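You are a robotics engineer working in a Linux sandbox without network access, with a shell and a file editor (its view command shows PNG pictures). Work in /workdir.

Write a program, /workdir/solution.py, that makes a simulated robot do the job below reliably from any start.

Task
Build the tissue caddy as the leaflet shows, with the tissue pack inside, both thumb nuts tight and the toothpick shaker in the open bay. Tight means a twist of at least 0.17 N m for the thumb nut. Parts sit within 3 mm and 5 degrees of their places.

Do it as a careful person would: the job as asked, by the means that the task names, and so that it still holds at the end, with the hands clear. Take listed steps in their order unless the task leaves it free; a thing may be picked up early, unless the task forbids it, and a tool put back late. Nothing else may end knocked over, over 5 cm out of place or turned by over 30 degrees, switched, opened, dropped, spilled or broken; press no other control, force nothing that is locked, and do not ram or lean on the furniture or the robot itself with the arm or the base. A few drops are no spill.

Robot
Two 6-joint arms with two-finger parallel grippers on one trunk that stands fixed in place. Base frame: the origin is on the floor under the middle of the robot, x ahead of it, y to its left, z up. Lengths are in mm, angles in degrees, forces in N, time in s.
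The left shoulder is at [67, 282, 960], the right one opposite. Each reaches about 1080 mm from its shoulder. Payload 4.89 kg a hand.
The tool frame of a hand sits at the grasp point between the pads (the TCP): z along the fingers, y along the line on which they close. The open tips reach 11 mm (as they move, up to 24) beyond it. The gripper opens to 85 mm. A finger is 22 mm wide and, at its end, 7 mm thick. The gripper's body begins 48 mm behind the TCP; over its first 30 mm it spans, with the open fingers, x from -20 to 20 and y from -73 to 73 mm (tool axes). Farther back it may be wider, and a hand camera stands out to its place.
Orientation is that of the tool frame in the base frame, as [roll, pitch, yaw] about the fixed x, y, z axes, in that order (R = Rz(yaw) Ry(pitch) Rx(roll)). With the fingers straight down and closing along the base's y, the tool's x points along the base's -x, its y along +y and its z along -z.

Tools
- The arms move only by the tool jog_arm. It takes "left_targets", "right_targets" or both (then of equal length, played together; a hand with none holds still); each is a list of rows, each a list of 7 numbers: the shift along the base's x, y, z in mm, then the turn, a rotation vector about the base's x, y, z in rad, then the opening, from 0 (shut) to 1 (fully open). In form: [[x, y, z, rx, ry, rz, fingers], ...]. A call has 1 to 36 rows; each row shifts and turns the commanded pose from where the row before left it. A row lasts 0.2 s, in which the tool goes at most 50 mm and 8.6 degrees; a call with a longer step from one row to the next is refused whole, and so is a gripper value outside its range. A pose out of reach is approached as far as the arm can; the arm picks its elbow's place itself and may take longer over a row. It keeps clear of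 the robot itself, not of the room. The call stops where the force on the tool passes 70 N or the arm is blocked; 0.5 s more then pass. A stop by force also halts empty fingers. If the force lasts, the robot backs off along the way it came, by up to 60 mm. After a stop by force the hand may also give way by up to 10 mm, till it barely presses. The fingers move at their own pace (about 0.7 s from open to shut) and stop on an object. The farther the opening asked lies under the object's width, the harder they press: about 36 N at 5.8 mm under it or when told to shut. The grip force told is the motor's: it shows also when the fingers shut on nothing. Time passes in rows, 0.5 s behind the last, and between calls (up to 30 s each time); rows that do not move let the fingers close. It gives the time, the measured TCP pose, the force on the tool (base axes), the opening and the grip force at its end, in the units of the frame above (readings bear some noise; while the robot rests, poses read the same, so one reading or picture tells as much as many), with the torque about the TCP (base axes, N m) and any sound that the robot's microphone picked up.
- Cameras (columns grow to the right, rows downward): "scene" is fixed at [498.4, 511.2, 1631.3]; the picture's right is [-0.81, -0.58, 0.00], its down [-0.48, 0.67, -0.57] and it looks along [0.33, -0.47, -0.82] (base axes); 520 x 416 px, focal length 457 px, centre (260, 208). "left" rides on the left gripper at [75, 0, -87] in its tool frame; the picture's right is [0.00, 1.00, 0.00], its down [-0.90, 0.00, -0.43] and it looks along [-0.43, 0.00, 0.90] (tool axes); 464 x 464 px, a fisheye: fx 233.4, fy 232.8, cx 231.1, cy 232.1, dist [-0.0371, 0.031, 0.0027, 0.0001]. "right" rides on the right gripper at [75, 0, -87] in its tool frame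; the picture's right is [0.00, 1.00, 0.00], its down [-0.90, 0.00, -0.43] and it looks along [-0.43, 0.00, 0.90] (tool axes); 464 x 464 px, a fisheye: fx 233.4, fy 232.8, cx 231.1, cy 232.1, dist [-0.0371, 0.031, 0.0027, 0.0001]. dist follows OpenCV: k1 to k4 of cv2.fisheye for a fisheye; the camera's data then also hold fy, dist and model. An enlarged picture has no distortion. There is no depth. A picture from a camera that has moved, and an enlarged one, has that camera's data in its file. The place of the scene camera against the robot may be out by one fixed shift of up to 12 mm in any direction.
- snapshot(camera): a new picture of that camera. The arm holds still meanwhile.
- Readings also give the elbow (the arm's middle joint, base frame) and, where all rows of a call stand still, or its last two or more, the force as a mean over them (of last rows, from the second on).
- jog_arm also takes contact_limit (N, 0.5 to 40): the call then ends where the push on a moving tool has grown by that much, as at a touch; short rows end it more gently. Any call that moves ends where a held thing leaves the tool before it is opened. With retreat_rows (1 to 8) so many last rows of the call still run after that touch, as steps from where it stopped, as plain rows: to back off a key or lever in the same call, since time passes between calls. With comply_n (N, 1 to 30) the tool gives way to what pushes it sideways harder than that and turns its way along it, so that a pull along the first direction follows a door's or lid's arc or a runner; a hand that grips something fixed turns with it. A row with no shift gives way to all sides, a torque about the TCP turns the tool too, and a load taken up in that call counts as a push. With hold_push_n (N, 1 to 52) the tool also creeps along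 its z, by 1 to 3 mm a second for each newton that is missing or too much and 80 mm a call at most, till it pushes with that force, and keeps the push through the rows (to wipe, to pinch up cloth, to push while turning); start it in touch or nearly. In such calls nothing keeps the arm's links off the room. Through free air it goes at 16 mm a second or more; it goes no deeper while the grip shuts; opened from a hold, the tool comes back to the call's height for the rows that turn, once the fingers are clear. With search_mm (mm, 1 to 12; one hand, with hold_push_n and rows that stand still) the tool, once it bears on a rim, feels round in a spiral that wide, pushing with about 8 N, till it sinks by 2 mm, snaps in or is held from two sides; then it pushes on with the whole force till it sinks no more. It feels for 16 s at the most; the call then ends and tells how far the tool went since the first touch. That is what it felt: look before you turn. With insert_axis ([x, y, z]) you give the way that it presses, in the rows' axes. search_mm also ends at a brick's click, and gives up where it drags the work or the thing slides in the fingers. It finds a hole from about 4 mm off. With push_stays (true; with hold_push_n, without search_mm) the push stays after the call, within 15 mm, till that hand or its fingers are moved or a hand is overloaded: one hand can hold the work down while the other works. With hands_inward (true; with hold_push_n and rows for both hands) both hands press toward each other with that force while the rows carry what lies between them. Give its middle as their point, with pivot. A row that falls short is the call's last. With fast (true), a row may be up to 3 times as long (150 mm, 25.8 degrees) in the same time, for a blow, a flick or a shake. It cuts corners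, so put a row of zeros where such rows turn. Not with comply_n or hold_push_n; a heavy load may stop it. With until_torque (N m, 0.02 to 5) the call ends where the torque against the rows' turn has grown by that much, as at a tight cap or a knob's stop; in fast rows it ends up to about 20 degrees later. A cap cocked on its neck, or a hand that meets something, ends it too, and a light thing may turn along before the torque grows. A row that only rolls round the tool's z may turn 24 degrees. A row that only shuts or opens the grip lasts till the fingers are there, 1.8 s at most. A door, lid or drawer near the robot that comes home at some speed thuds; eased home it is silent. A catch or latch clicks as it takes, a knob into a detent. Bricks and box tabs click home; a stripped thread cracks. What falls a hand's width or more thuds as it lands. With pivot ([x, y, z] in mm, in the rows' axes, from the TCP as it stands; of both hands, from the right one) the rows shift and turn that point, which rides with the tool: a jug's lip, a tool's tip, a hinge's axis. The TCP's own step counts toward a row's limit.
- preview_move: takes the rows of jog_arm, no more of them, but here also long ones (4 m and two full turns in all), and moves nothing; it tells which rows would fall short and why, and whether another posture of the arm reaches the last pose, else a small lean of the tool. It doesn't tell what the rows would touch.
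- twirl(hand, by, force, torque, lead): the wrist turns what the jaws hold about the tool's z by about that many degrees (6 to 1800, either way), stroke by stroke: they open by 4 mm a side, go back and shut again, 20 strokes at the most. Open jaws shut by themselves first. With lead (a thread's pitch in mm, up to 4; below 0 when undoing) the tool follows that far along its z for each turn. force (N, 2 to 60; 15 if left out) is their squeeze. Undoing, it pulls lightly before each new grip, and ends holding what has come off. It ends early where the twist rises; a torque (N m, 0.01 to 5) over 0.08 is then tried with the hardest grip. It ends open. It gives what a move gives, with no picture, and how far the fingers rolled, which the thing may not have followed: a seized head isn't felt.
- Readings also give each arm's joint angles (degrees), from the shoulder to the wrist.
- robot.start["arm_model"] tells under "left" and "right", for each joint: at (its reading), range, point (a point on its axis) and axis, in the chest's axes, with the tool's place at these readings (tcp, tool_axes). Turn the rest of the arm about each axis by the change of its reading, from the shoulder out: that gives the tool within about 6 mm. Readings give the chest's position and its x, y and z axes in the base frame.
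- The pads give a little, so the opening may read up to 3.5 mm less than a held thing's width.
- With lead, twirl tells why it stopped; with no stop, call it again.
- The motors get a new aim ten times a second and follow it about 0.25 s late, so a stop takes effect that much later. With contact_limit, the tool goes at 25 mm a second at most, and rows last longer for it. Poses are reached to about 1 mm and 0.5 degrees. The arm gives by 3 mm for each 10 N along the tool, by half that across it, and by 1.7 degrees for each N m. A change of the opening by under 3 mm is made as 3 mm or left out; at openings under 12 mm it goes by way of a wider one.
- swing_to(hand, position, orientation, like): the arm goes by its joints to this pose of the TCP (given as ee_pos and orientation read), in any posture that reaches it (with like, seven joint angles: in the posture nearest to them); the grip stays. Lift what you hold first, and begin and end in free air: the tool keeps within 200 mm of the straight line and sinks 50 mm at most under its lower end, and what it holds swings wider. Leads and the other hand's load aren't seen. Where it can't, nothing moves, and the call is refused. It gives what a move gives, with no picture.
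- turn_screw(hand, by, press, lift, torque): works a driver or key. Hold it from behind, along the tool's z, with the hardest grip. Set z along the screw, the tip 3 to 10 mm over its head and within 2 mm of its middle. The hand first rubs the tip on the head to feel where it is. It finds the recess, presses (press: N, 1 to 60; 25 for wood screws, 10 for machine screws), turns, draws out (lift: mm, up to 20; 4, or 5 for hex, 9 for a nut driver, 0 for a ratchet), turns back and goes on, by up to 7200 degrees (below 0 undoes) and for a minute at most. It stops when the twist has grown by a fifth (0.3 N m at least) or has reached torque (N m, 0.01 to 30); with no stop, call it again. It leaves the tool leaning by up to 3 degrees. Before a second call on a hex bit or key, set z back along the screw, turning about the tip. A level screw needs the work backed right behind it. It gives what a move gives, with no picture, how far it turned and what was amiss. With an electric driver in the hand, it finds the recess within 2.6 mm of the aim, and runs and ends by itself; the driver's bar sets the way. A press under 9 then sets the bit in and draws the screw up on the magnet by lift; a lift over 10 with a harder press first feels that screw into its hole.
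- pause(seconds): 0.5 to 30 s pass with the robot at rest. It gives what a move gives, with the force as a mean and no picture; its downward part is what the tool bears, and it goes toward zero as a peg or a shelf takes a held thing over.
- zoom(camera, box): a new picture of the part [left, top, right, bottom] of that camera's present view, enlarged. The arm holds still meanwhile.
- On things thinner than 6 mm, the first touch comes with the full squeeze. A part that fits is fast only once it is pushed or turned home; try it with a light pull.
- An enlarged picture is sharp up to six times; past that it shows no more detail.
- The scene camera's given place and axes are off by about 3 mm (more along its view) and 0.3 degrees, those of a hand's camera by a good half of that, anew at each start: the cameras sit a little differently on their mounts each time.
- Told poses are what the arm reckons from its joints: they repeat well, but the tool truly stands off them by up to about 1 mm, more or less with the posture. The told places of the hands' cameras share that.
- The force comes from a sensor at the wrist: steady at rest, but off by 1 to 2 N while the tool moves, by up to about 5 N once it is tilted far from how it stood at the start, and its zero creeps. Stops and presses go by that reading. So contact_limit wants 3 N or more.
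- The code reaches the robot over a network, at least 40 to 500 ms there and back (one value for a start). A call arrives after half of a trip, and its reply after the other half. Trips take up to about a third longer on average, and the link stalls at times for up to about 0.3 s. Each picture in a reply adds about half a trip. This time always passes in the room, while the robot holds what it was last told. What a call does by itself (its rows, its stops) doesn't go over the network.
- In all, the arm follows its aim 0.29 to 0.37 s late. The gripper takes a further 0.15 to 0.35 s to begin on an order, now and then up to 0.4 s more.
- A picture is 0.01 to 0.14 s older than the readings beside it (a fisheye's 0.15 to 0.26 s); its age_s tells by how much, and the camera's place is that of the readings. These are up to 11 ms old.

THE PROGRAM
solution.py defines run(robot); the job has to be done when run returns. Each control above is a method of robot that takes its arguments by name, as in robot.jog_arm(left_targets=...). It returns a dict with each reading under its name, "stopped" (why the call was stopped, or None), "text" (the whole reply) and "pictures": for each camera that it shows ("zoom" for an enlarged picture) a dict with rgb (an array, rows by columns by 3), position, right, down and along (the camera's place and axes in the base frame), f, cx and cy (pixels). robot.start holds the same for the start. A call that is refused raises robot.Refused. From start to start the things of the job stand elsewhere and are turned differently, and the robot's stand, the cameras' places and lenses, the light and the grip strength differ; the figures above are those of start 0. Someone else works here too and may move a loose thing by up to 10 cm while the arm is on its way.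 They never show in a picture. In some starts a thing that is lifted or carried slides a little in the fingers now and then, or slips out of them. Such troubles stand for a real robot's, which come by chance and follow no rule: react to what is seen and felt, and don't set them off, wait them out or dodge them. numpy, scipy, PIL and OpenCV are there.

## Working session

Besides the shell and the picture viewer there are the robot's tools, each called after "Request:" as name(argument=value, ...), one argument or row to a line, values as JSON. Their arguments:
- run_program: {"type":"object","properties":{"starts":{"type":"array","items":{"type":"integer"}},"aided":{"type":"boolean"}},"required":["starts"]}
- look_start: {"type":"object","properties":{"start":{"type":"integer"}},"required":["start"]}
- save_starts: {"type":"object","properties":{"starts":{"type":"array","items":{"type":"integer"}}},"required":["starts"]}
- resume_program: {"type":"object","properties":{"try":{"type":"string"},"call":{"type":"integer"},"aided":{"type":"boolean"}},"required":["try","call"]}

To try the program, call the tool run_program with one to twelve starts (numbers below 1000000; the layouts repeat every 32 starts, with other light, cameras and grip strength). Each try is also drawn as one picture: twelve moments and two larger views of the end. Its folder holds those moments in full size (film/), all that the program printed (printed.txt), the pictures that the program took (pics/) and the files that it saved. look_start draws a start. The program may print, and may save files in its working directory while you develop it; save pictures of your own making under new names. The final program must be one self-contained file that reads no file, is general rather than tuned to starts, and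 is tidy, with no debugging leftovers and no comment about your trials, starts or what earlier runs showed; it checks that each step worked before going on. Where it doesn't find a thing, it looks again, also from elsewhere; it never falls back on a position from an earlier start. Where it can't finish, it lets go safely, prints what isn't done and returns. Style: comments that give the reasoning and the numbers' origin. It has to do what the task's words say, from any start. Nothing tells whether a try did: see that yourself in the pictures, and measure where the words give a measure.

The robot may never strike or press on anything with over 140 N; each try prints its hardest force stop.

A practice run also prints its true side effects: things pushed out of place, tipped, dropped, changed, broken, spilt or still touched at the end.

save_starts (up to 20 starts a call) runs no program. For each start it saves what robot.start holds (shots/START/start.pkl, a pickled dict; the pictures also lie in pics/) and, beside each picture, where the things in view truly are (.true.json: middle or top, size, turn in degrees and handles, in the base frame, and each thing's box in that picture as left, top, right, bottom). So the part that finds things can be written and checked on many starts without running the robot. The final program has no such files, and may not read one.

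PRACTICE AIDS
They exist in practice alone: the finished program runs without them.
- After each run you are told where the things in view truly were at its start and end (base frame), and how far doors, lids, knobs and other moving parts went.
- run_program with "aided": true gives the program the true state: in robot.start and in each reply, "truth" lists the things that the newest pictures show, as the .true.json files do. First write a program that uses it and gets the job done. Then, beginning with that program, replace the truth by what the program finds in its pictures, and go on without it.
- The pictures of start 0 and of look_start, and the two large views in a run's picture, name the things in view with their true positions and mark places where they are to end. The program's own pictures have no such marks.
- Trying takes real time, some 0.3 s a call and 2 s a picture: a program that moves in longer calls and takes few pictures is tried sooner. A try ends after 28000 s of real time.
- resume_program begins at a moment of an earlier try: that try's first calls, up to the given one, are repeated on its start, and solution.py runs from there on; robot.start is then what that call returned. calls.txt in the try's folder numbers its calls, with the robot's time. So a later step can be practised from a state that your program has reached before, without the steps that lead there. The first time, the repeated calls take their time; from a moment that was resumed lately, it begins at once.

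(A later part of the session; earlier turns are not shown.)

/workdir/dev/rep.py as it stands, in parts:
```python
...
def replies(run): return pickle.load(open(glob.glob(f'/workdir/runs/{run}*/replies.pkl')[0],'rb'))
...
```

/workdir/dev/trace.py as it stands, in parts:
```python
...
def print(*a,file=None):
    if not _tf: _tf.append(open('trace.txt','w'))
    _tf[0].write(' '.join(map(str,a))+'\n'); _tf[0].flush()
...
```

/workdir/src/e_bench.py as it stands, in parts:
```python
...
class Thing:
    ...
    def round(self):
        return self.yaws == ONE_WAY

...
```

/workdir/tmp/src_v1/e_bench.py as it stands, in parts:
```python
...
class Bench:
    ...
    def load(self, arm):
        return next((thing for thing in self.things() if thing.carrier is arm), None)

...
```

```bash
cd /workdir; cat src/b_parts.py; cat src/c_vision.py
```

```text
# --------------------------------------------------------------------------------------------
# The kit and the gripper, as measured in close pictures and by touch. Each shape has its origin
# in the middle of its underside and x along its length.
# --------------------------------------------------------------------------------------------

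TABLE = 740.0
FLOOR, RIM, STUD_TIP = 16.0, 78.0, 95.0  # the frame's base, posts and studs end at these heights
POST_XS, POST_Y = (-105.0, 45.0, 105.0), 40.0
STUDS = ((-105.0, -40.0), (45.0, 40.0))
PANEL_HEIGHT, PANEL_LENGTHS = 61.5, {"cross": 71.0, "long": 141.0, "short": 51.0}
PANEL_SEATS = {"cross": [place(x, 0, FLOOR, 90) for x in POST_XS],
               "long": [place(-30, y, FLOOR) for y in (-POST_Y, POST_Y)],
               "short": [place(75, y, FLOOR) for y in (-POST_Y, POST_Y)]}
PACK_SEAT, LID_SEAT, SHAKER_SEAT = shift(-30, 0, FLOOR), shift(-30, 0, RIM), shift(75, 0, FLOOR)
RACK_FLOOR, RACK_PITCH = 8.0, 32.0
LID_THICKNESS, LID_REST = 8.0, 12.0
LID_TOP = RIM + LID_THICKNESS
PACK_HEIGHT, NUT_HEIGHT, SHAKER_HEIGHT = 50.0, 15.0, 86.0

FRAME = Shape(
    [block((-119, 119), (-54, 54), (2, FLOOR), "walnut", 1.5)]  # it stands on low feet
    + [block((x - 8, x + 8), (y - 8, y + 8), (FLOOR - 1, RIM), "walnut", 0.6)
       for x in POST_XS for y in (-POST_Y, POST_Y)]
    + [lathe([(3, RIM), (3, STUD_TIP - 2), (2.2, STUD_TIP)], None, at, 8) for at in STUDS])
PANELS = {kind: Shape([block((-length / 2, length / 2), (-2.5, 2.5), (0, PANEL_HEIGHT), "pine", 0.6)], 2.5)
          for kind, length in PANEL_LENGTHS.items()}
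RACK_SLOTS = [shift(0, RACK_PITCH * k, RACK_FLOOR) for k in range(-3, 4)]
RACK = Shape([block((-45, 45), (-112, 112), (0, RACK_FLOOR), "rack"), block((-20, 20), (-112, 112), (0, 26), "rack")])
# Whichever panel stands in a slot, it takes up at least as much room as a short one does.
FULL_RACK = Shape(RACK.pieces + [Piece(carry(slot, PANELS["short"].corners), "rack") for slot in RACK_SLOTS])
LID = Shape([block((-83, 83), (14, 50), (0, LID_THICKNESS), "walnut"),
             block((-83, 83), (-50, -14), (0, LID_THICKNESS), "walnut"),
             block((-83, -46), (-50, 50), (0, LID_THICKNESS), "walnut"),
             block((46, 83), (-50, 50), (0, LID_THICKNESS), "walnut")])
CLOSED_FRAME = Shape(FRAME.pieces + [Piece(carry(LID_SEAT, piece.corners), "walnut") for piece in LID.pieces])
PACK = Shape([block((-61, 61), (-28, 28), (0, PACK_HEIGHT), "blue", 4.0)])
# A nut is a disc on a boss. Its side mirrors its surroundings; only the top is sure to be plain brass.
DISC_PROFILE, BOSS_PROFILE = [(10.4, 3.9), (11.3, 4.8), (11.3, 13)], [(5.8, 0), (6.5, 0.7), (6.5, 4.5)]
TOP_PROFILE = [(11.5, 13), (11.5, 14), (10.3, NUT_HEIGHT)]
NUT = Shape([lathe(TOP_PROFILE, "brass", sides=40), lathe(DISC_PROFILE, sides=16), lathe(BOSS_PROFILE, sides=12)])
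NUT_BODY = Shape([lathe(DISC_PROFILE[:2] + TOP_PROFILE[1:], "dull brass"),
                  lathe(BOSS_PROFILE, "dull brass", sides=16)])
# Between the pads the top's chamfer mirrors them, and the flat face is all that shows.
NUT_FACE = Shape([lathe([(10.3, 14.5), (10.3, NUT_HEIGHT)], "brass", sides=40), lathe([(9, 5), (9, 14)], sides=12)])
CAP_PROFILE = [(20, 68), (20, 83), (17, SHAKER_HEIGHT)]
SHAKER = Shape([lathe([(16, 0), (19, 3), (19, 68)], "green"), lathe(CAP_PROFILE)], 3.0)
SHAKER_CAP = Shape([lathe(CAP_PROFILE, "white")], 3.0)  # all that shows of it in the dark bay
LID_STAND = Shape([block((-65, 65), (side * 21, side * 29), (0, LID_REST)) for side in (-1, 1)]
                  + [block((side * 48, side * 62), (-29, 29), (0, LID_REST - 2)) for side in (-1, 1)])
STUD = Shape([lathe([(3, 0), (3, 7), (2.2, 9)], "brass", sides=16)], 1.5)  # the part above the lid
# An A3 sheet that leans back by 26 degrees, from the middle of its foot, with the room behind it.
LEAFLET = Shape([Piece([(x, y, z) for y in (-215, 215) for x, z in ((-8, 0), (122, 270), (200, 0))])])

SLIDE = 22.0  # a thing gripped 25 mm deep can slide down the pads this far and still be held
CAMERA_ON_HAND = shift(75, 0, -87) @ turn(Y * -25.5) @ turn(Z * 90)  # right, down, along


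def tip_reach(width):
    """How far the fingertips lie beyond the TCP: 11 mm open and 24 mm shut, on an arc between."""
    return 24.2 - 13.2 * (max(width - 8, 0) / 77) ** 2


def gripper(width, camera=True):
    """The hand in its tool frame, a little oversize."""
    return gripper_shape(round(width), camera)


@functools.cache
def gripper_shape(width, camera):
    tip, half = tip_reach(width), width / 2
    pieces = [block((-51, 51), (-51, 51), (-300, -75)), block((-22, 22), (-40, 40), (-75, -48))]
    for side in (-1, 1):  # a pad, and the links behind it
        pieces.append(block((-11, 11), (side * half, side * (half + 7.5)), (tip - 38, tip)))
        pieces.append(Piece([(sx * x, side * y, z) for sx in (-1, 1) for x, y, z in (
            (9, half + 7, tip - 16), (9, half + 13, tip - 20), (14, half + 20, tip - 42),
            (20, half + 3, tip - 44), (14, half + 33, tip - 58), (14, 70, -78), (20, 5, -78))]))
    return Shape(pieces + [block((38, 100), (-24, 24), (-135, -78))] * camera)


# --------------------------------------------------------------------------------------------
# Seeing: colours, and outlines of known shapes
# --------------------------------------------------------------------------------------------

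# Each colour's first and last hue (the angle of log red/green against log green/blue, with the
# table as white) and its least strength. The limits lie midway between the measured colours.
HUES = {"walnut": (15, 53, 0.10), "pine": (53, 70, 0.17), "brass": (68, 105, 0.45),
        "dull brass": (62, 110, 0.2), "green": (112, 168, 0.12), "blue": (195, 250, 0.06)}


def ramp(value, start, end):
    return np.clip((value - start) / (end - start), 0, 1)


def log_colour(rgb):
    return np.log(rgb.astype(np.float32) + 4)


class Picture:
    """An undistorted picture with its camera's pose and the solids that may hide things in it."""

    def __init__(self, data, white, mount=np.eye(4), blockers=()):
        self.rgb, self.f = data["rgb"], data["f"]
        self.centre = np.array([data["cx"], data["cy"]]) - 0.5  # told from the pixels' corner
        self.size = np.array(self.rgb.shape[1::-1])
        self.told = shift(*data["position"])
        axes = np.column_stack([data["right"], data["down"], data["along"]])
        self.told[:3, :3] = Rotation.from_matrix(axes).as_matrix()
        self.pose = self.told @ mount
        self.blockers = list(blockers)
        # Dividing by the table's colour takes out the camera's cast and the light's strength.
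        self.logs = log_colour(cv2.GaussianBlur(self.rgb.astype(np.float32), (0, 0), 0.7)) - white
        self.masks = {}

    @property
    def eye(self):
        return self.pose[:3, 3]

    def pixels(self, points):
        local = (points - self.eye) @ self.pose[:3, :3]
        return self.centre + self.f * local[..., :2] / np.maximum(local[..., 2:], 1.0)

    def rays(self, pixels):
        flat = (np.asarray(pixels, float) - self.centre) / self.f
        return np.concatenate([flat, np.ones_like(flat[..., :1])], -1) @ self.pose[:3, :3].T

    def on_level(self, pixels, height):
        rays = self.rays(pixels)
        return self.eye + rays * (height - self.eye[2]) / rays[..., 2:]

    def holds(self, pixels, margin=1):
        return ((pixels >= margin) & (pixels <= self.size - 1 - margin)).all(-1)

    def mask(self, colour):
        """How well each pixel fits a part's colour, from 0 to 1."""
        if colour not in self.masks:
            red, green, blue = np.moveaxis(self.logs, -1, 0)
            strength = np.hypot(red - green, green - blue)
            if colour == "rack":  # it is black, but its panels hide much of that
                fit = np.maximum(ramp(green, -0.8, -1.2) * ramp(strength, 0.36, 0.24), self.mask("pine"))
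            elif colour == "white":
                fit = ramp(green, -1.0, -0.7) * ramp(strength, 0.16, 0.10)
            else:
                first, last, weakest = HUES[colour]
                hue = np.degrees(np.arctan2(green - blue, red - green)) % 360
                if colour == "blue":  # shadows are faintly blue too, but they aren't bright
                    weakest = weakest + 0.12 * ramp(green, -0.05, -0.3)
                fit = ramp(hue, first - 3, first + 3) * ramp(hue, last + 3, last - 3)
                fit *= ramp(strength, 0.7 * weakest, 1.3 * weakest) * ramp(green, -2.6, -2.2)
            self.masks[colour] = fit.astype(np.float32)
        return self.masks[colour]

    def read(self, image, pixels):
        return map_coordinates(image, [pixels[..., 1], pixels[..., 0]], order=1, mode="nearest")

    def hidden(self, points, others=(), colour=None):
        return obscured(self.eye, points, self.blockers + list(others), colour)

    def outline(self, shape, pose, others, width):
        """The shape's outline where it is in clear view for width pixels on both sides.

        Gives the points (in the shape's frame), their pixels and their outward normals."""
        eye = carry(inv(pose), self.eye)
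        points, along, face_a, face_b = np.moveaxis(shape.edges, 1, 0)
        rays = points - eye
        keep = (dots(rays, face_a) < 0) != (dots(rays, face_b) < 0)
        out = unit(np.cross(rays[keep], along[keep]))
        out *= np.sign(dots(out, (face_a + face_b)[keep]))[:, None]
        points = points[keep] + out * shape.radii[keep, None]
        pixel = np.linalg.norm(points - eye, axis=1, keepdims=True) / self.f
        world, world_out = carry(pose, points), out @ pose[:3, :3].T * pixel
        pixels = self.pixels(world)
        tangent = unit(self.pixels(carry(pose, points + along[keep] * 0.1)) - pixels)
        normals = tangent[:, ::-1] * [1, -1]
        normals *= np.sign(dots(normals, self.pixels(world + world_out) - pixels))[:, None]
        good = self.holds(pixels, width + 2) & ((world - self.eye) @ self.pose[:3, 2] > 20)
        for step in (-width, 1, width):
            beside = world + world_out * step
            good &= ~self.hidden(beside, others, shape.colour)
            if step > 0:
                entries = shape.entries(pose, self.eye, beside - self.eye)
                entries[shape.owners[keep], np.arange(len(beside))] = np.inf  # no piece hides itself
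                good &= np.isinf(entries).all(0)
        return points[good], pixels[good], normals[good]

    def match_edges(self, shape, pose, others, width):
        """Finds the true edge within width pixels of each outline point.

        Gives the points that have one, the edge's pixels and normals, and the number tried."""
        points, pixels, normals = self.outline(shape, pose, others, min(width, 5))
        if not len(points):
            return points, pixels, normals, 0
        offsets = np.arange(-width - 3, width + 3.1, 0.5)
        lines = pixels[:, None] + offsets[:, None] * normals[:, None]
        sideways = normals[:, None, ::-1] * [1, -1]
        # The colour mask tells which edge is the part's own: its colour inside, none outside.
        fit = sum(self.read(self.mask(shape.colour), lines + k * sideways) for k in (-1, 0, 1)) / 3
        drop = np.zeros_like(fit)
        drop[:, 6:-6] = (fit[:, :-12] + fit[:, 2:-10] - fit[:, 10:-2] - fit[:, 12:]) / 2
        # The plain picture's steepest step there tells where it is to a fraction of a pixel.
        slope = np.linalg.norm([
            gaussian_filter1d(sum(self.read(plane, lines + k * sideways) for k in (-1, 0, 1)), 1.6, order=1)
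            for plane in np.moveaxis(self.rgb.astype(np.float32), -1, 0)], axis=0)
        peaks = (slope >= np.roll(slope, 1, 1)) & (slope >= np.roll(slope, -1, 1)) & (drop > 0.45)
        merit = peaks * drop * np.sqrt(slope) * (1 - 0.5 * np.abs(offsets) / width)
        rows, best = np.arange(len(points)), merit.argmax(1).clip(1, len(offsets) - 2)
        before, top, after = (slope[rows, best + k] for k in (-1, 0, 1))
        found = offsets[best] + 0.25 * (before - after) / np.minimum(before - 2 * top + after, -1e-6)
        good = merit[rows, best] > 0
        return points[good], (pixels + found[:, None] * normals)[good], normals[good], len(points)


# How loose each of a pose's six numbers is: at rest on the table, on a known level, and fallen.
ON_TABLE, ON_LEVEL, ANY_WAY = (30, 30, 0.7, 0.1, 0.1, 30), (10, 10, 0.05, 0.02, 0.02, 5), (30, 30, 10, 15, 15, 30)


class Fit:
    """A shape to be fitted: a guess of its pose and how loose that is, along and about some axes.

    Once fitted it has a pose, and the count and share of its outline points on true edges."""

    def __init__(self, shape, guess, loose=ON_TABLE, axes=None):
        self.shape, self.pose, self.loose = shape, guess, np.asarray(loose, float)
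        self.axes = shift(*guess[:3, 3]) if axes is None else axes
        self.local = inv(self.axes) @ guess
        self.count, self.share = 0, 0.0

    def posed(self, step):
        return self.axes @ nudge(step) @ self.local


def fit_outlines(fits, pictures, others=(), widths=(14, 7, 3, 2), shaky=(), shake=(1,) * 6):
    """Moves shapes till their outlines lie on the pictures' edges, searching ever more narrowly.

    The pictures in shaky share an error in their camera's pose, as loose as shake. It is fitted
    along with the shapes and returned."""
    loose = np.concatenate([fit.loose for fit in fits] + [shake])
    steps, cameras = np.zeros(len(loose)), {picture: picture.pose for picture in shaky}
    for width in widths:
        matches = [[picture.match_edges(fit.shape, fit.pose, list(others) + [
            (other.shape, other.pose) for other in fits if other is not fit], width)
            for picture in pictures] for fit in fits]

        def misses(steps):
            correction, found = nudge(steps[-6:]), []
            for picture in shaky:
                picture.pose = cameras[picture] @ correction
            for fit, step, matched in zip(fits, steps.reshape(-1, 6), matches):
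                fit.pose = fit.posed(step)
                found.append(np.concatenate([dots(picture.pixels(carry(fit.pose, points)) - pixels, normals)
                                             for picture, (points, pixels, normals, _) in zip(pictures, matched)]))
            return found

        def weighed(steps):
            # Far misses are other things' edges and count little. Neighbouring points share
            # their errors, so the guess is weighed as if a point were good to one pixel only.
            scale, miss = 0.2 + width / 6, np.concatenate(misses(steps))
            return np.r_[np.sign(miss) * scale * np.sqrt(np.log1p((miss / scale) ** 2)), steps / loose]

        steps = least_squares(weighed, steps, x_scale=np.minimum(loose, 1), max_nfev=20).x
        for fit, miss, matched in zip(fits, misses(steps), matches):
            fit.count = int((np.abs(miss) < 1.3).sum())
            fit.share = fit.count / max(sum(match[3] for match in matched), 1)
    return nudge(steps[-6:])


def best_fit(shape, guesses, loose, pictures, others, widths, axes=None):
    """Fits a shape from each of several guesses, and gives the fit that explains the most edges."""
    fits = [Fit(shape, guess, loose, axes) for guess in guesses]
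    for fit in fits:
        fit_outlines([fit], pictures, others, widths)
    return max(fits, key=lambda fit: fit.count * fit.share)


def table_grid(xs, ys, level, cell):
    return np.stack(np.meshgrid(np.arange(*xs, cell), np.arange(*ys, cell), [level], indexing="ij"), -1)[:, :, 0]


def candidates(shape, rest, yaws, picture, others, area):
    """Where a picture shows something of a shape's colour and silhouette: (score, pose) pairs.

    rest is the shape's pose when it rests at x = y = 0; area gives the spans of x and y to search."""
    corners = carry(rest, np.concatenate([piece.corners for piece in shape.pieces if piece.colour]))
    size, level = np.linalg.norm(np.ptp(corners, axis=0)), corners[:, 2].min() + 0.3 * np.ptp(corners[:, 2])
    cell = max(2.0, size / 55)
    grid = table_grid(*area, level, cell)
    pixels = picture.pixels(grid)
    flat = (picture.read(picture.mask(shape.colour), pixels) * picture.holds(pixels)).astype(np.float32)
    spots = flat > 0.1
    flat[spots] *= ~picture.hidden(grid[spots], others)
    _, _, boxes, middles = cv2.connectedComponentsWithStats((flat > 0.5).astype(np.uint8))
    half, found = int(size / cell), []
    padded = cv2.copyMakeBorder(flat, *[half] * 4, cv2.BORDER_CONSTANT)
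    for (left, top, width, height, cells), middle in zip(boxes[1:], middles[1:]):
        if cells * cell ** 2 < 0.015 * size ** 2:
            continue
        # Perspective leans a silhouette, so it is drawn for the place of this very patch.
        here = grid[round(middle[1]), round(middle[0]), :2]
        window = padded[top:top + height + 2 * half, left:left + width + 2 * half]
        scored = []
        for yaw in yaws:
            kernel = np.zeros((2 * half + 1,) * 2, np.uint8)
            for piece in sorted(shape.pieces, key=lambda piece: not piece.colour):
                seen = picture.on_level(picture.pixels(carry(place(*here, 0, yaw) @ rest, piece.corners)), level)
                polygon = cv2.convexHull(np.int32(((seen[:, :2] - here)[:, ::-1] / cell + half) * 8))
                cv2.fillConvexPoly(kernel, polygon, 1 if piece.colour else 2, shift=3)
            inside, around = kernel == 1, (cv2.dilate(kernel, np.ones((7, 7))) > 0) & (kernel == 0)
            weights = (inside / max(inside.sum(), 1) - around / around.sum()).astype(np.float32)
            _, score, _, (column, row) = cv2.minMaxLoc(cv2.matchTemplate(window, weights, cv2.TM_CCORR))
            scored.append((score, place(*grid[top + row, left + column, :2], 0, yaw) @ rest))
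        # The best of each half turn goes on: a frame looks much the same from either end.
        for part in (scored[:30], scored[30:]):
            found += sorted(part, key=lambda pair: -pair[0])[:1]
    return found


def locate(shape, rests, pictures, others, area):
    """Every place where the pictures show the shape, as Fits, the most convincing first."""
    fits = []
    for rest, yaws in rests:
        guesses = [guess for picture in pictures for guess in candidates(shape, rest, yaws, picture, others, area)]
        for score, guess in sorted(guesses, key=lambda pair: -pair[0])[:6]:
            if score > 0.25:
                fit = Fit(shape, guess)
                fit_outlines([fit], pictures, others, (8, 4, 2))
                fit.score = score
                if fit.share > (0.3 if score > 0.65 else 0.4) and fit.count >= 10:  # a clear silhouette counts, too
                    fits.append(fit)
    return sorted(fits, key=lambda fit: -fit.share - fit.score)


def right_way_round(shape, pose, pictures):
    """Checks what an outline leaves open: which end of a nut, the shaker or the pack is its top."""
    def brightness(points, channel=1):
        return np.array([picture.read(picture.logs[..., channel], picture.pixels(points)) for picture in pictures])

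    if shape is PACK:  # its top has a white band, and its underside is 0.4 more blue than red
        votes = 0
        for side in (-1, 1):
            band = carry(pose, [(x, 0, PACK_HEIGHT * (side > 0)) for x in range(-30, 31, 10)])
            facing = np.array([side * pose[:3, 2] @ unit(picture.eye - band[3]) for picture in pictures])
            blue = np.median(brightness(band, 2) - brightness(band, 0), axis=1)
            votes += side * np.maximum(facing - 0.15, 0) @ np.sign(0.17 - blue)
        return votes >= 0
    if shape is NUT_BODY and abs(pose[2, 2]) > 0.9:
        face = carry(pose, shape.middle) + table_grid((-6, 7), (-6, 7), NUT_HEIGHT / 2, 1).reshape(-1, 3)
        # The top's brightness varies by 0.1 at the most, that of the boss with its hole by 0.22 or more.
        return (brightness(face).std(axis=1).mean() < 0.16) == (pose[2, 2] > 0)
    if shape is SHAKER and abs(pose[2, 2]) < 0.5:  # its white cap is brighter than the shadow at its foot
        at_cap, past_foot = brightness(carry(pose, [Z * 77, Z * -9]) + Z * 17).mean(axis=0)
        return at_cap > past_foot
    return True


def sort_panels(rack, pictures):
    """Tells the panels in a rack apart by how far their pine reaches from the middle.

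    Gives their kinds, their slots and a Fit of them all together, which has the rack's pose."""
    def pine(pose, xs):  # pine in every view of a point means that a panel fills it
        points = carry(pose, [(side * x, 0, z) for side in (-1, 1) for x in xs for z in (35, 45, 55)])
        return np.mean(np.min([p.read(p.mask("pine"), p.pixels(points)) for p in pictures], axis=0))

    def filled(pose):
        return sum(pine(pose @ slot, (5, 20)) - pine(pose @ slot @ shift(y=y), (5, 20)) / 2
                   for slot in RACK_SLOTS for y in (-10, 10))

    # The rack's ends are mostly hidden, so the panels tell where it is along its length.
    rack = best_fit(FULL_RACK, [rack], ON_TABLE, pictures, (), (14, 7, 3, 2)).pose
    rack = max((rack @ shift(y=y) for y in range(-48, 49)), key=filled)
    slots = sorted(RACK_SLOTS, key=lambda slot: pine(rack @ slot, (45, 55, 65)))
    slots = sorted(slots[:5], key=lambda slot: pine(rack @ slot, (29, 31, 33))) + slots[5:]
    kinds = ["short"] * 2 + ["cross"] * 3 + ["long"] * 2
    pieces = [Piece(carry(slot, PANELS[kind].corners), "pine", 0.6) for kind, slot in zip(kinds, slots)]
    panels = Shape(pieces + [Piece(piece.corners) for piece in RACK.pieces])
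    return kinds, slots, best_fit(panels, [rack], ON_TABLE, pictures, (), (8, 4, 3))


def table_white(data):
    """The table's colour in a picture from above: most of the work area is bare."""
    picture = Picture(data, 0.0)
    pixels = picture.pixels(table_grid((680, 960), (-450, 450), TABLE, 8))
    pixels = pixels[picture.holds(pixels)].astype(int)
    return np.median(picture.logs[pixels[:, 1], pixels[:, 0]], axis=0)


def table_edges(pictures):
    """The x of the table's front, and the y of its right and left ends: it is brighter than what lies beyond."""
    def steepest(spans, axis, inward):
        grid, rises = table_grid(*spans, TABLE, 2), 0
        for picture in pictures:
            pixels = picture.pixels(grid)
            rise = gaussian_filter1d(picture.read(picture.logs[..., 1], pixels), 1.5, axis=axis, order=1)
            rises += np.clip(inward * rise, 0, 0.05) * picture.holds(pixels)
        return spans[axis][0] + 2.0 * rises.sum(1 - axis).argmax()

    ends = [steepest(((700, 1000), (-780, -500)), 1, 1), steepest(((700, 1000), (440, 720)), 1, -1)]
    return steepest(((520, 720), (-400, 400)), 0, 1), np.array(ends)


def find_leaflet(pictures, others):
    """The leaflet's pose, or None: it shows as a wide patch that is warmer than the table."""
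    cell, half = 4.0, 62
    grid = table_grid((920, 1240), (-640, 640), TABLE, cell)
    votes = np.zeros(grid.shape[:2], np.float32)
    for picture in pictures:
        pixels = picture.pixels(grid)
        warmth = picture.read(gaussian_filter(picture.logs[..., 0] - picture.logs[..., 2], 1), pixels)
        # The paper is 0.11 warmer; in shadow the table is colder and in full light a little warmer.
        votes += (2 * ramp(warmth, 0.04, 0.09) - 1) * (picture.holds(pixels) & ~picture.hidden(grid, others))
    votes = cv2.copyMakeBorder(votes.clip(-1, 1), half, half, 0, 0, cv2.BORDER_CONSTANT)
    around = table_grid((-half, half + 1), (-half, half + 1), 0, 1) * cell
    best, pose = 0.9, None
    for yaw in np.arange(-24, 24.1, 1.5):
        back, along, _ = np.moveaxis(carry(place(0, 0, 0, -yaw), around), -1, 0)
        sheet = (back > 0) & (back < 50) & (np.abs(along) < 210)
        bare = (back > -24) & (back < 50) & (np.abs(along) < 235) & ~sheet
        scores = cv2.matchTemplate(votes, np.float32(sheet / sheet.sum() - bare / bare.sum()), cv2.TM_CCORR)
        _, score, _, (column, row) = cv2.minMaxLoc(scores)
        if score > best:
            best, pose = score, place(*grid[row, column + half], yaw)
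    return pose
```

```bash
cd /workdir; awk '/INJECTED drop of thumb nut/{on=1} on' runs/058_start17/trace.txt | grep -v "^      best walnut\|locate.*\[\]$" | awk '/\[471/{on=1} on' | head -24 | cut -c1-200; echo ......; awk '/^\[707/{on=1} on' runs/058_start17/trace.txt | grep -v "^      best walnut\|locate.*\[\]$" | head -110 | cut -c1-190
```

```text
[471 1246s] fit_nut thumb nut 
[471 1246s] stand_up thumb nut
[471 1246s] set_aside thumb nut
   grasp thumb nut   33.0   right [1015.89 -254.6   781.7 ] (12.942146291981578, array([ 0.,  0., -0.])) goal (624.66,21.04,826.00) yaw 115.89 tilt 0.00
   grasp thumb nut   33.0   right [1015.89 -254.6   781.7 ] (42.942146291981594, array([ 0.,  0., -0.])) goal (624.66,21.04,826.00) yaw 85.89 tilt 0.00
   grasp thumb nut   33.0   right [1015.89 -254.6   781.7 ] (-17.05785370801845, array([ 0.,  0., -0.])) goal (624.66,21.04,826.00) yaw 145.89 tilt 0.00
   grasp thumb nut   right [1009.96 -260.12  784.03] (42.94214629198093, array([ 13.63, -14.64,   0.  ])) goal (848.50,-120.00,740.00) yaw 102.94 tilt 0.00
      best brass36 p[150] 1.00 n9 d [-4.76  0.86 -0.    0.    0.   -1.8 ]
  [476 1262s] opening 16.0 right [1009.7, -259.9, 785.0] [180.0, 20.0, -137.1] F [-0.2, 2.2, -0.2] T [-0.3, 0.01, -0.1] w 15.5 0.0
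  [477 1264s] opening 38.0 right [1009.6, -259.9, 785.0] [180.0, 20.0, -137.1] F [0.1, 2.0, 0.1] T [-0.28, 0.06, -0.08] w 37.5 0.0
   grasp thumb nut   33.0   right [1015.89 -254.6   781.7 ] (12.942146291981578, array([ 0.,  0., -0.])) goal (624.66,21.04,826.00) yaw 115.89 tilt 0.00
   grasp thumb nut   33.0   right [1015.89 -254.6   781.7 ] (12.942146291981578, array([ 0.,  0., -0.])) goal (624.66,21.04,826.00) yaw 115.89 tilt 0.00
   grasp thumb nut   33.0   right [1015.89 -254.6   781.7 ] (-17.05785370801845, array([ 0.,  0., -0.])) goal (624.66,21.04,826.00) yaw 145.89 tilt 0.00
   grasp thumb nut   right [1007.99 -256.42  784.03] (12.942146291980862, array([  4.48, -19.49,   0.  ])) goal (848.50,-120.00,740.00) yaw 102.94 tilt 0.00
      best brass36 p[151] 0.00 n0 d [-0.  0.  0. -0. -0. -0.]
trying again: the thumb nut isn't where it was
[480 1272s] recover 
[481 1274s] find_again frame
   found (732.00,53.17,740.00) yaw -4.15 tilt 0.00
[486 1287s] find_again thumb nut
      best dull brass36 p[154, 155] 0.41 n23 d [-1.01  3.54 -0.03  0.    0.   -1.74]
      best dull brass36 p[154, 155] 0.00 n0 d [ 0. -0.  0.  0.  0.  0.]
      best brass36 p[154, 155] 0.00 n0 d [ 0. -0.  0.  0.  0.  0.]
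      best dull brass36 p[154, 155] 0.45 n25 d [-0.05  7.36 -5.94  6.37  6.39  0.12]
......
[707 2051s] fit_nut thumb nut 
[707 2051s] stand_up thumb nut
[707 2051s] set_aside thumb nut
   grasp thumb nut   33.0   right [1023.62 -244.38  765.7 ] (25.414840634305577, array([ 0.,  0., -0.])) goal (779.94,89.99,826.00) yaw -4.13 tilt 0.00
   grasp thumb nut   33.0   right [1023.62 -244.38  765.7 ] (55.41484063430557, array([ 0.,  0., -0.])) goal (779.94,89.99,826.00) yaw -34.13 tilt 0.00
   grasp thumb nut   33.0   right [1023.62 -244.38  765.7 ] (-4.585159365694423, array([ 0.,  0., -0.])) goal (779.94,89.99,826.00) yaw 25.87 tilt 0.00
   grasp thumb nut   right [1017.44 -249.63  768.03] (40.41484063425047, array([ 12.97, -15.23,   0.  ])) goal (848.50,-120.00,740.00) yaw -4.59 tilt 0.00
      best brass36 p[247] 1.00 n10 d [-2.75  0.88 -0.01 -0.    0.    3.09]
  [712 2063s] opening 16.0 right [1014.6, -249.2, 768.0] [-179.8, 20.3, -139.6] F [0.1, 0.9, -1.2] T [-0.09, 0.01, -0.05] w 22.9 28.0
      best brass31 p[248] 0.91 n10 d [ 0.58  0.66 -0.   -0.    0.   -0.28]
    [715 2069s] jog_arm >> heard: thud | stopped in row 14 (right hand): the held thing left the tool; the commanded pose is now the measured one
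trying again: the right arm was stopped: stopped in row 14 (right hand): the held thing left the tool; the commanded pose is now the measured one
[715 2069s] recover 
[716 2071s] find_again frame
      !! truth thumb nut [ 889. -259.  751.] yaw -140.0 tilt 84 off [-127.09   -4.28  -12.5 ] 0
   found (732.15,53.25,740.00) yaw -4.13 tilt 0.00
[721 2084s] find_again thumb nut
      best dull brass36 p[251, 252] 0.00 n0 d [ 0.  0.  0.  0.  0. -0.]
      best dull brass36 p[251, 252] 0.00 n0 d [ 0.  0.  0. -0.  0.  0.]
      best dull brass36 p[251, 252] 0.00 n0 d [ 0.  0.  0.  0.  0. -0.]
      best dull brass36 p[251, 252] 0.00 n0 d [ 0.  0.  0. -0.  0.  0.]
      locate dull brass36 p[251, 252] ['883,-253,751,-39 s0.87 0.90', '883,-253,751,-40 s0.82 0.91', '895,-265,751,131 s0.83 0.84']
   examined True (882.53,-252.93,750.74) yaw -37.33 tilt 84.02 p 253
   found (882.53,-252.93,750.74) yaw -37.33 tilt 84.02
[732 2126s] fit_nut thumb nut 
[732 2126s] stand_up thumb nut
[732 2126s] set_aside thumb nut
   grasp thumb nut   right [ 890.04 -258.66  767.55] (82.6615900873014, array([-0., -0.,  0.])) goal (744.26,-235.48,750.74) yaw -37.33 tilt 84.02
      best dull brass36 p[256] 0.85 n28 d [ 0.05 -0.42  0.21 -0.01 -0.01  0.08]
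    [736 2140s] jog_arm >> stopped in row 10 (right hand): TOUCH
  [737 2142s] opening 37.1 right [889.9, -259.3, 774.7] [180.0, -0.1, -97.3] F [0.6, 0.0, -0.3] T [0.01, 0.11, 0.0] w 37.5 0.5
   grasp thumb nut   right [ 890.1  -259.07  767.55] (82.74518064116016, array([-0., -0.,  0.])) goal (744.26,-235.48,750.74) yaw -37.25 tilt 84.02
      best dull brass36 p[257] 0.91 n29 d [ 0.17  0.05  0.14 -0.01 -0.01  0.16]
    [742 2152s] jog_arm >> stopped in row 11 (right hand): TOUCH
  [743 2153s] opening 37.1 right [891.1, -259.0, 774.6] [179.7, -0.1, -97.3] F [0.0, 0.4, -0.1] T [-0.07, 0.06, 0.01] w 37.5 0.2
   grasp thumb nut   right [ 890.29 -259.    767.55] (82.90659343565143, array([-0., -0.,  0.])) goal (744.24,-235.50,750.74) yaw -37.10 tilt 84.01
      best dull brass36 p[258] 0.91 n30 d [ 0.03 -0.1   0.23 -0.01 -0.01  0.22]
    [748 2162s] jog_arm >> stopped in row 10 (right hand): TOUCH
  [749 2164s] opening 37.1 right [890.9, -258.8, 774.8] [-179.9, 0.1, -96.8] F [0.3, 1.0, -0.8] T [-0.13, 0.11, 0.02] w 37.5 0.3
   grasp thumb nut   right [ 890.34 -259.07  767.55] (83.12994247351085, array([-0., -0.,  0.])) goal (744.23,-235.52,750.74) yaw -36.88 tilt 83.99
      best dull brass36 p[259] 0.78 n25 d [-0.09 -0.08  0.15 -0.01 -0.01 -0.28]
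    [754 2173s] jog_arm >> stopped in row 10 (right hand): TOUCH
  [755 2175s] opening 37.1 right [889.9, -259.1, 774.5] [179.8, -0.1, -97.4] F [-0.6, 0.4, -0.4] T [-0.07, -0.02, 0.01] w 37.5 0.6
trying again: the thumb nut can't be gripped
[756 2177s] recover 
[757 2179s] find_again frame
   found (732.38,53.28,740.00) yaw -4.16 tilt 0.00
[762 2191s] find_again thumb nut
      best dull brass36 p[262, 263] 0.85 n47 d [-0.91  0.77  0.38  0.    0.   -3.43]
      best dull brass36 p[262, 263] 0.00 n0 d [ 0.  0.  0. -0.  0.  0.]
      best dull brass36 p[262, 263] 0.87 n48 d [-1.02  0.81  1.64  8.17  3.11 -1.39]
      best dull brass36 p[262, 263] 0.00 n0 d [ 0.  0.  0. -0.  0.  0.]
   examined True (882.61,-252.39,750.74) yaw -38.71 tilt 84.03 p 264
   found (882.61,-252.39,750.74) yaw -38.71 tilt 84.03
[773 2228s] fit_nut thumb nut 
[773 2228s] stand_up thumb nut
[773 2228s] set_aside thumb nut
   grasp thumb nut   right [ 889.88 -259.01  769.46] (81.28602753507451, array([19.77, -3.03,  0.  ])) goal (744.37,-235.33,750.74) yaw -38.71 tilt 84.03
      best dull brass36 p[267] 0.94 n29 d [-0.11 -1.21  0.45 -0.   -0.01  1.47]
    [777 2242s] jog_arm >> stopped in row 10 (right hand): TOUCH
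  [778 2244s] opening 37.1 right [889.5, -262.1, 776.3] [-179.9, 19.8, -97.0] F [0.4, 0.8, -2.1] T [-0.03, 0.06, -0.02] w 37.2 0.1
   grasp thumb nut   right [ 890.11 -258.62  769.46] (82.75950899901413, array([-19.84,   2.52,   0.  ])) goal (744.25,-235.49,750.74) yaw -37.24 tilt 84.02
      best dull brass36 p[268] 0.53 n19 d [ 1.1   1.04 -0.11  0.    0.   -1.72]
  [784 2261s] opening 14.1 right [891.9, -257.8, 769.6] [-180.0, -20.0, -99.0] F [0.6, 0.1, -0.4] T [-0.02, 0.13, -0.01] w 22.9 27.4
    [788 2273s] jog_arm >> stopped in row 10 (right hand): TOUCH
  [788 2273s] lower right 29.0 -> 26.4 right [753.4, -240.5, 769.5] [180.0, -19.9, -97.1] F [-1.1, 0.3, -0.1] T [-0.07, -0.14, 0.08] w 22.9 27.3
  [789 2274s] opening 37.1 right [753.4, -240.5, 769.6] [180.0, -19.9, -97.1] F [-1.2, 0.3, -0.3] T [-0.06, -0.15, 0.07] w 36.9 0.2
[791 2277s] find_again thumb nut
      !! truth thumb nut [ 757. -242.  751.] yaw -99.0 tilt 90 off [ 6.81 -2.   -0.52] 0
      best dull brass36 p[269, 270] 0.74 n56 d [ 7.2  -0.72 -0.05 -0.   -0.    2.85]
      best dull brass36 p[269, 270] 0.00 n0 d [ 0. -0.  0. -0.  0. -0.]
      best dull brass36 p[269, 270] 0.71 n55 d [ 7.23 -1.76 -2.71 -2.15 -6.55  7.94]
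      best dull brass36 p[269, 270] 0.00 n0 d [ 0. -0.  0. -0.  0. -0.]
      best dull brass36 p[269, 270] 0.76 n58 d [ 0.45  0.49  0.05 -0.   -0.   -3.49]
   examined True (749.08,-240.31,750.74) yaw -6.89 tilt 84.02 p 271
   found (749.08,-240.31,750.74) yaw -6.89 tilt 84.02
[801 2309s] set_aside thumb nut
   grasp thumb nut   right [ 758.46 -241.44  767.43] (-6.885307119434477, array([ 0., -0.,  0.])) goal (744.23,-235.52,750.74) yaw -36.89 tilt 84.02
      best dull brass36 p[274] 0.47 n17 d [ 0.56 -0.   -0.08  0.    0.   -0.39]
    [805 2323s] jog_arm >> stopped in row 11 (right hand): TOUCH
  [806 2324s] opening 39.0 right [759.5, -242.2, 774.8] [179.9, -0.1, 172.7] F [0.1, -0.1, -1.2] T [0.03, 0.02, -0.02] w 39.1 0.1
   grasp thumb nut   right [ 759.01 -241.51  767.43] (-7.2785708729806515, array([ 0., -0.,  0.])) goal (744.26,-235.48,750.74) yaw -37.29 tilt 84.03
      best dull brass36 p[275] 0.58 n21 d [ 0.   -1.25 -0.15  0.    0.01  0.41]
    [811 2334s] jog_arm >> stopped in row 11 (right hand): TOUCH
  [812 2336s] opening 39.0 right [758.7, -242.5, 774.8] [179.9, 0.0, 173.2] F [-0.8, 0.3, -1.0] T [-0.06, -0.1, -0.02] w 39.1 0.1
   grasp thumb nut   right [ 759.02 -242.69  767.43] (-6.869050525941217, array([ 0.,  0., -0.])) goal (744.23,-235.52,750.74) yaw -36.88 tilt 84.03
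      best dull brass36 p[276] 0.53 n19 d [ 0.28 -0.07 -0.1  -0.    0.01  1.99]
    [817 2346s] jog_arm >> stopped in row 11 (right hand): TOUCH
  [818 2347s] opening 39.0 right [760.1, -242.9, 774.8] [179.9, -0.1, 175.2] F [0.3, 0.6, -0.5] T [-0.08, 0.09, -0.01] w 39.1 0.1
   grasp thumb nut   right [ 759.33 -242.44  767.43] (-4.883249601670388, array([ 0.,  0., -0.])) goal (744.07,-235.73,750.74) yaw -34.90 tilt 84.04
      best dull brass36 p[277] 0.47 n17 d [-0.66 -0.94 -0.14  0.    0.   -1.62]
    [823 2357s] jog_arm >> stopped in row 10 (right hand): TOUCH
  [824 2358s] opening 39.0 right [758.8, -243.6, 774.7] [179.9, -0.3, 173.3] F [-0.5, 0.6, -0.9] T [-0.09, -0.05, 0.01] w 39.1 0.1
trying again: the thumb nut can't be gripped
[825 2360s] recover 
[826 2362s] find_again frame
   found (732.20,53.18,740.00) yaw -4.13 tilt 0.00
[831 2374s] find_again thumb nut
      best dull brass36 p[280, 281] 0.78 n59 d [-0.04  0.23 -0.2  -0.   -0.   -2.74]
      best dull brass36 p[280, 281] 0.00 n0 d [ 0. -0.  0. -0.  0. -0.]
      best dull brass36 p[280, 281] 0.80 n61 d [ 0.51  0.24 -1.75  0.07  0.11 -3.54]
      best dull brass36 p[280, 281] 0.00 n0 d [ 0. -0.  0. -0.  0. -0.]
      best dull brass36 p[280, 281] 0.78 n59 d [ 0.   -0.   -0.2  -0.   -0.    0.05]
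   examined True (749.27,-242.20,750.74) yaw -6.40 tilt 84.00 p 282
   found (749.27,-242.20,750.74) yaw -6.40 tilt 84.00
[842 2409s] fit_nut thumb nut 
[842 2409s] stand_up thumb nut
[842 2409s] set_aside thumb nut
   grasp thumb nut   right [ 758.66 -243.25  767.34] (23.60119400772444, array([ 0., -0.,  0.])) goal (744.19,-235.57,750.74) yaw -36.40 tilt 84.00
      best dull brass36 p[285] 0.50 n19 d [ 0.1  -0.62  0.01  0.    0.   -1.89]
```

```bash
cd /workdir; python3 - <<'EOF'
import pickle
R=pickle.load(open('runs/058_start17/replies.pkl','rb'))
last={}
for i,(n,r) in enumerate(R):
    for t in r.get('truth') or []:
        if t['name'] in('lid rest',) or t['name']=='thumb nut' and t['centre'][1]<-150:
            k=(tuple(t['centre']),t['yaw'])
            if last.get(t['name'])!=k: print(i,round(r['t']),t['name'],k,t.get('tilt')); last[t['name']]=k
EOF
```

```text
0 0 thumb nut ((1021.0, -245.0, 747.0), -7.0) 0
0 0 lid rest ((850.0, -269.0, 746.0), -104.0) 0
712 2063 thumb nut ((1021.0, -245.0, 748.0), -7.0) 1
714 2066 thumb nut ((1021.0, -245.0, 771.0), -7.0) 1
715 2069 thumb nut ((889.0, -259.0, 751.0), -140.0) 84
715 2069 lid rest ((847.0, -269.0, 746.0), -102.0) 0
777 2242 lid rest ((848.0, -269.0, 746.0), -103.0) 0
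783 2255 thumb nut ((891.0, -259.0, 751.0), -136.0) 85
783 2255 lid rest ((850.0, -269.0, 746.0), -103.0) 0
784 2261 thumb nut ((895.0, -260.0, 751.0), -100.0) 90
784 2261 lid rest ((857.0, -273.0, 746.0), -99.0) 0
785 2263 thumb nut ((896.0, -260.0, 775.0), -100.0) 90
785 2263 lid rest ((857.0, -273.0, 769.0), -99.0) 0
786 2268 thumb nut ((756.0, -243.0, 778.0), -100.0) 90
786 2268 lid rest ((718.0, -257.0, 772.0), -97.0) 0
787 2270 thumb nut ((757.0, -242.0, 778.0), -100.0) 90
787 2270 lid rest ((719.0, -256.0, 772.0), -97.0) 0
788 2273 thumb nut ((757.0, -242.0, 751.0), -99.0) 90
788 2273 lid rest ((719.0, -256.0, 746.0), -97.0) 0
805 2323 thumb nut ((757.0, -243.0, 751.0), -105.0) 88
811 2334 thumb nut ((757.0, -244.0, 751.0), -106.0) 87
817 2346 thumb nut ((757.0, -244.0, 751.0), -109.0) 86
823 2357 thumb nut ((757.0, -244.0, 751.0), -110.0) 85
852 2435 thumb nut ((757.0, -245.0, 751.0), -110.0) 84
853 2437 thumb nut ((757.0, -245.0, 751.0), -111.0) 84
946 2677 lid rest ((718.0, -257.0, 746.0), -97.0) 0
947 2678 lid rest ((718.0, -258.0, 746.0), -97.0) 0
970 2745 thumb nut ((757.0, -244.0, 751.0), -109.0) 84
971 2746 thumb nut ((757.0, -244.0, 775.0), -109.0) 84
972 2749 thumb nut ((751.0, -242.0, 777.0), -139.0) 84
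973 2751 thumb nut ((751.0, -242.0, 763.0), -127.0) 89
973 2751 lid rest ((718.0, -257.0, 746.0), -97.0) 0
974 2753 thumb nut ((772.0, -252.0, 747.0), -31.0) 180
974 2753 lid rest ((718.0, -258.0, 746.0), -97.0) 0
996 2812 lid rest ((716.0, -257.0, 746.0), -97.0) 0
997 2814 thumb nut ((772.0, -252.0, 748.0), -31.0) 180
998 2816 thumb nut ((772.0, -252.0, 771.0), -31.0) 180
999 2820 thumb nut ((772.0, -252.0, 774.0), 56.0) 87
1000 2823 thumb nut ((772.0, -252.0, 751.0), 60.0) 85
1001 2825 thumb nut ((772.0, -252.0, 751.0), 63.0) 84
1017 2872 lid rest ((716.0, -258.0, 746.0), -97.0) 0
1029 2893 lid rest ((715.0, -258.0, 746.0), -97.0) 0
1035 2903 lid rest ((716.0, -258.0, 746.0), -97.0) 0
```

```bash
cd /workdir; ls dev; cat src/a_geometry.py | sed -n 1,230p
```

```text
dbg.py
e1.py
e2.py
e3.py
e4.py
e5.py
ed.py
endstat.py
geo1.py
lab.py
lint.py
many.sh
meas.py
miss.py
nd.py
off.py
packstat.py
pics.py
plan.py
rep.py
resid.py
sim.py
slips.py
sum.sh
sum2.sh
surv.py
t1.py
trace.py
v.py
xlib.py
z_drag.py
z_drift.py
z_drop.py
z_drop2.py
z_drop3.py
z_flat.py
z_mix.py
z_nut.py
z_pack.py
z_resume.py
z_resume2.py
z_scan.py
z_tip.py
"""Builds the tissue caddy that the leaflet shows.

The leaflet's order is: three cross panels into the frame's grooves, the tissue pack, two long and
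two short panels, the lid, both thumb nuts, and the shaker into the open bay.

Things are found by colour and measured by fitting their known shapes to the hand cameras' pictures.
The frame is first slid to where both hands reach it. Each part is then measured over its seat by
both hands, lowered till it touches, and looked at once more. After any mishap the hands get clear,
what may have moved or fallen is looked for, and the step is tried again.
"""
import dataclasses
import functools
import math
import re

import cv2
import numpy as np
from scipy.ndimage import gaussian_filter, gaussian_filter1d, map_coordinates
from scipy.optimize import least_squares
from scipy.sparse import csr_matrix
from scipy.sparse.csgraph import dijkstra
from scipy.spatial import ConvexHull
from scipy.spatial.transform import Rotation

# --------------------------------------------------------------------------------------------
# Poses are 4 x 4 matrices; lengths are in mm and angles in degrees.
# --------------------------------------------------------------------------------------------

X, Y, Z = np.eye(3)
inv = np.linalg.inv


class Trouble(Exception):
    """A step didn't work; the text says which."""


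def unit(v):
    return v / np.maximum(np.linalg.norm(v, axis=-1, keepdims=True), 1e-12)


def dots(a, b):
    return (a * b).sum(-1)


def wrap(angle):
    return (angle + 180) % 360 - 180


def shift(x=0.0, y=0.0, z=0.0):
    pose = np.eye(4)
    pose[:3, 3] = x, y, z
    return pose


def turn(vector):
    """The turn about a vector, by its length."""
    pose = np.eye(4)
    pose[:3, :3] = cv2.Rodrigues(np.radians(np.asarray(vector, float)))[0]
    return pose


def place(x, y, z, yaw=0.0):
    return shift(x, y, z) @ turn(Z * yaw)


def nudge(step):
    """The pose of six numbers: a shift and a turn vector."""
    return shift(*step[:3]) @ turn(step[3:])


def steps_of(pose):
    """The six numbers of a pose, as nudge takes them."""
    return np.r_[pose[:3, 3], Rotation.from_matrix(pose[:3, :3]).as_rotvec(degrees=True)]


def carry(pose, points):
    return np.asarray(points, float) @ pose[:3, :3].T + pose[:3, 3]


def yaw_of(pose):
    return math.degrees(math.atan2(pose[1, 0], pose[0, 0]))


def level_place(pose):
    return np.r_[pose[:2, 3], yaw_of(pose)]


def either_way(pose):
    return [pose, pose @ turn(Z * 180)]


def any_way(pose):
    return [pose @ turn(Z * yaw) for yaw in range(0, 360, 30)]


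def heading(yaw):
    return turn(Z * yaw)[:3, 0]


def angle_between(a, b):
    return math.degrees(math.acos(np.clip(unit(a) @ unit(b), -1, 1)))


def aligning(a, b):
    """The least turn that takes one direction to another."""
    return turn(unit(np.cross(a, b)) * angle_between(a, b))


def distance(a, b):
    return float(np.linalg.norm(a[:3, 3] - b[:3, 3]))


DOWN = turn(Y * 180)  # fingers straight down, closing along y, the camera on the -x side


def hand_pose(position, yaw=0.0, lean=(0.0, 0.0, 0.0)):
    """Fingers down, turned by yaw and then leaned by a level turn vector."""
    return shift(*position) @ turn(lean) @ turn(Z * yaw) @ DOWN


def yaw_and_lean(pose):
    """Undoes hand_pose."""
    axis = np.cross(-Z, pose[:3, 2])
    lean = unit(axis) * angle_between(-Z, pose[:3, 2])
    return yaw_of(turn(-lean) @ pose @ DOWN), lean


class Piece:
    """A convex solid: the hull of some corners, swollen by a rounding radius."""

    def __init__(self, corners, colour=None, radius=0.0):
        self.corners, self.colour, self.radius = np.asarray(corners, float), colour, radius
        self.hull = ConvexHull(self.corners)
        self.planes = np.unique(self.hull.equations.round(5), axis=0) - [0, 0, 0, radius]

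    def edge_samples(self, pitch):
        """Points on the edges, each with the edge's direction and its two faces' normals."""
        normals, samples = self.hull.equations[:, :3], []
        for face, others in enumerate(self.hull.neighbors):
            for k, other in enumerate(others):
                if other > face and normals[face] @ normals[other] < 0.9999:
                    a, b = self.corners[np.delete(self.hull.simplices[face], k)]
                    count = max(1, round(np.linalg.norm(b - a) / pitch))
                    samples += [(a + (b - a) * (i + 0.5) / count, unit(b - a),
                                 normals[face], normals[other]) for i in range(count)]
        return np.array(samples)

    def entry(self, origin, rays):
        """At which multiple of each ray the solid begins; inf for rays that miss it."""
        slope = rays @ self.planes[:, :3].T
        slope[np.abs(slope) < 1e-9] = 1e-9
        at = -(self.planes[:, :3] @ origin + self.planes[:, 3]) / slope
        first = np.where(slope < 0, at, -np.inf).max(-1)
        last = np.where(slope > 0, at, np.inf).min(-1)
        return np.where((first < last) & (last > 0), first, np.inf)

    def gap(self, points):
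        """A lower bound on the points' distances from the solid; below 0 inside it."""
        return (points @ self.planes[:, :3].T + self.planes[:, 3]).max(-1)


def block(xs, ys, zs, colour=None, radius=0.0):
    spans = [(min(span) + radius, max(span) - radius) for span in (xs, ys, zs)]
    return Piece([(x, y, z) for x in spans[0] for y in spans[1] for z in spans[2]], colour, radius)


def lathe(profile, colour=None, at=(0.0, 0.0), sides=24):
    """A round solid about an upright axis, from (radius, height) pairs."""
    angles = np.arange(sides) * 2 * np.pi / sides
    return Piece([(at[0] + r * math.cos(a), at[1] + r * math.sin(a), z)
                  for r, z in profile for a in angles], colour)


class Shape:
    """A thing made of convex pieces, with samples on the edges of those that have a colour."""

    def __init__(self, pieces, pitch=4.0):
        self.pieces = pieces
        self.corners = np.concatenate([piece.corners for piece in pieces])
        self.swell = np.concatenate([[piece.radius] * len(piece.corners) for piece in pieces])
        self.skin = np.concatenate([self.corners] + [piece.edge_samples(9)[:, 0] for piece in pieces])
        self.middle = (self.corners.min(0) + self.corners.max(0)) / 2
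        self.size = np.linalg.norm(np.ptp(self.corners, axis=0))
        sampled = {k: piece.edge_samples(pitch) for k, piece in enumerate(pieces) if piece.colour}
        self.colour = pieces[min(sampled)].colour if sampled else None
        if sampled:
            self.edges = np.concatenate(list(sampled.values()))
            self.owners = np.concatenate([[k] * len(edges) for k, edges in sampled.items()])
            self.radii = np.array([pieces[k].radius for k in self.owners])

    def span(self, direction):
        """Where the shape begins and ends along one of its own directions."""
        along = self.corners @ direction
        return np.array([(along - self.swell).min(), (along + self.swell).max()])

    def entries(self, pose, origin, rays):
        origin, rays = carry(inv(pose), origin), rays @ pose[:3, :3]
        return np.array([piece.entry(origin, rays) for piece in self.pieces])

    def gap(self, pose, points):
        points = carry(inv(pose), points)
        return np.min([piece.gap(points) for piece in self.pieces], axis=0)


def obscured(eye, points, others, colour=None):
    """Which points lie behind one of the others, given as (shape, pose), or before one of this colour."""
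    hit = np.zeros(points.shape[:-1], bool)
    for shape, pose in others:
        hit |= shape.entries(pose, eye, points - eye).min(0) < (np.inf if colour and shape.colour == colour else 1)
    return hit


def clearance(shape, pose, others, enough=30.0):
    """The least gap between a shape and the others, given as (shape, pose); enough at the most."""
    points, least = carry(pose, shape.skin), enough
    low, high = points.min(0) - enough, points.max(0) + enough
    for other, at in others:
        theirs = carry(at, other.skin)
        if (theirs.max(0) > low).all() and (theirs.min(0) < high).all():
            least = min(least, other.gap(at, points).min(), shape.gap(pose, theirs).min())
    return least
```

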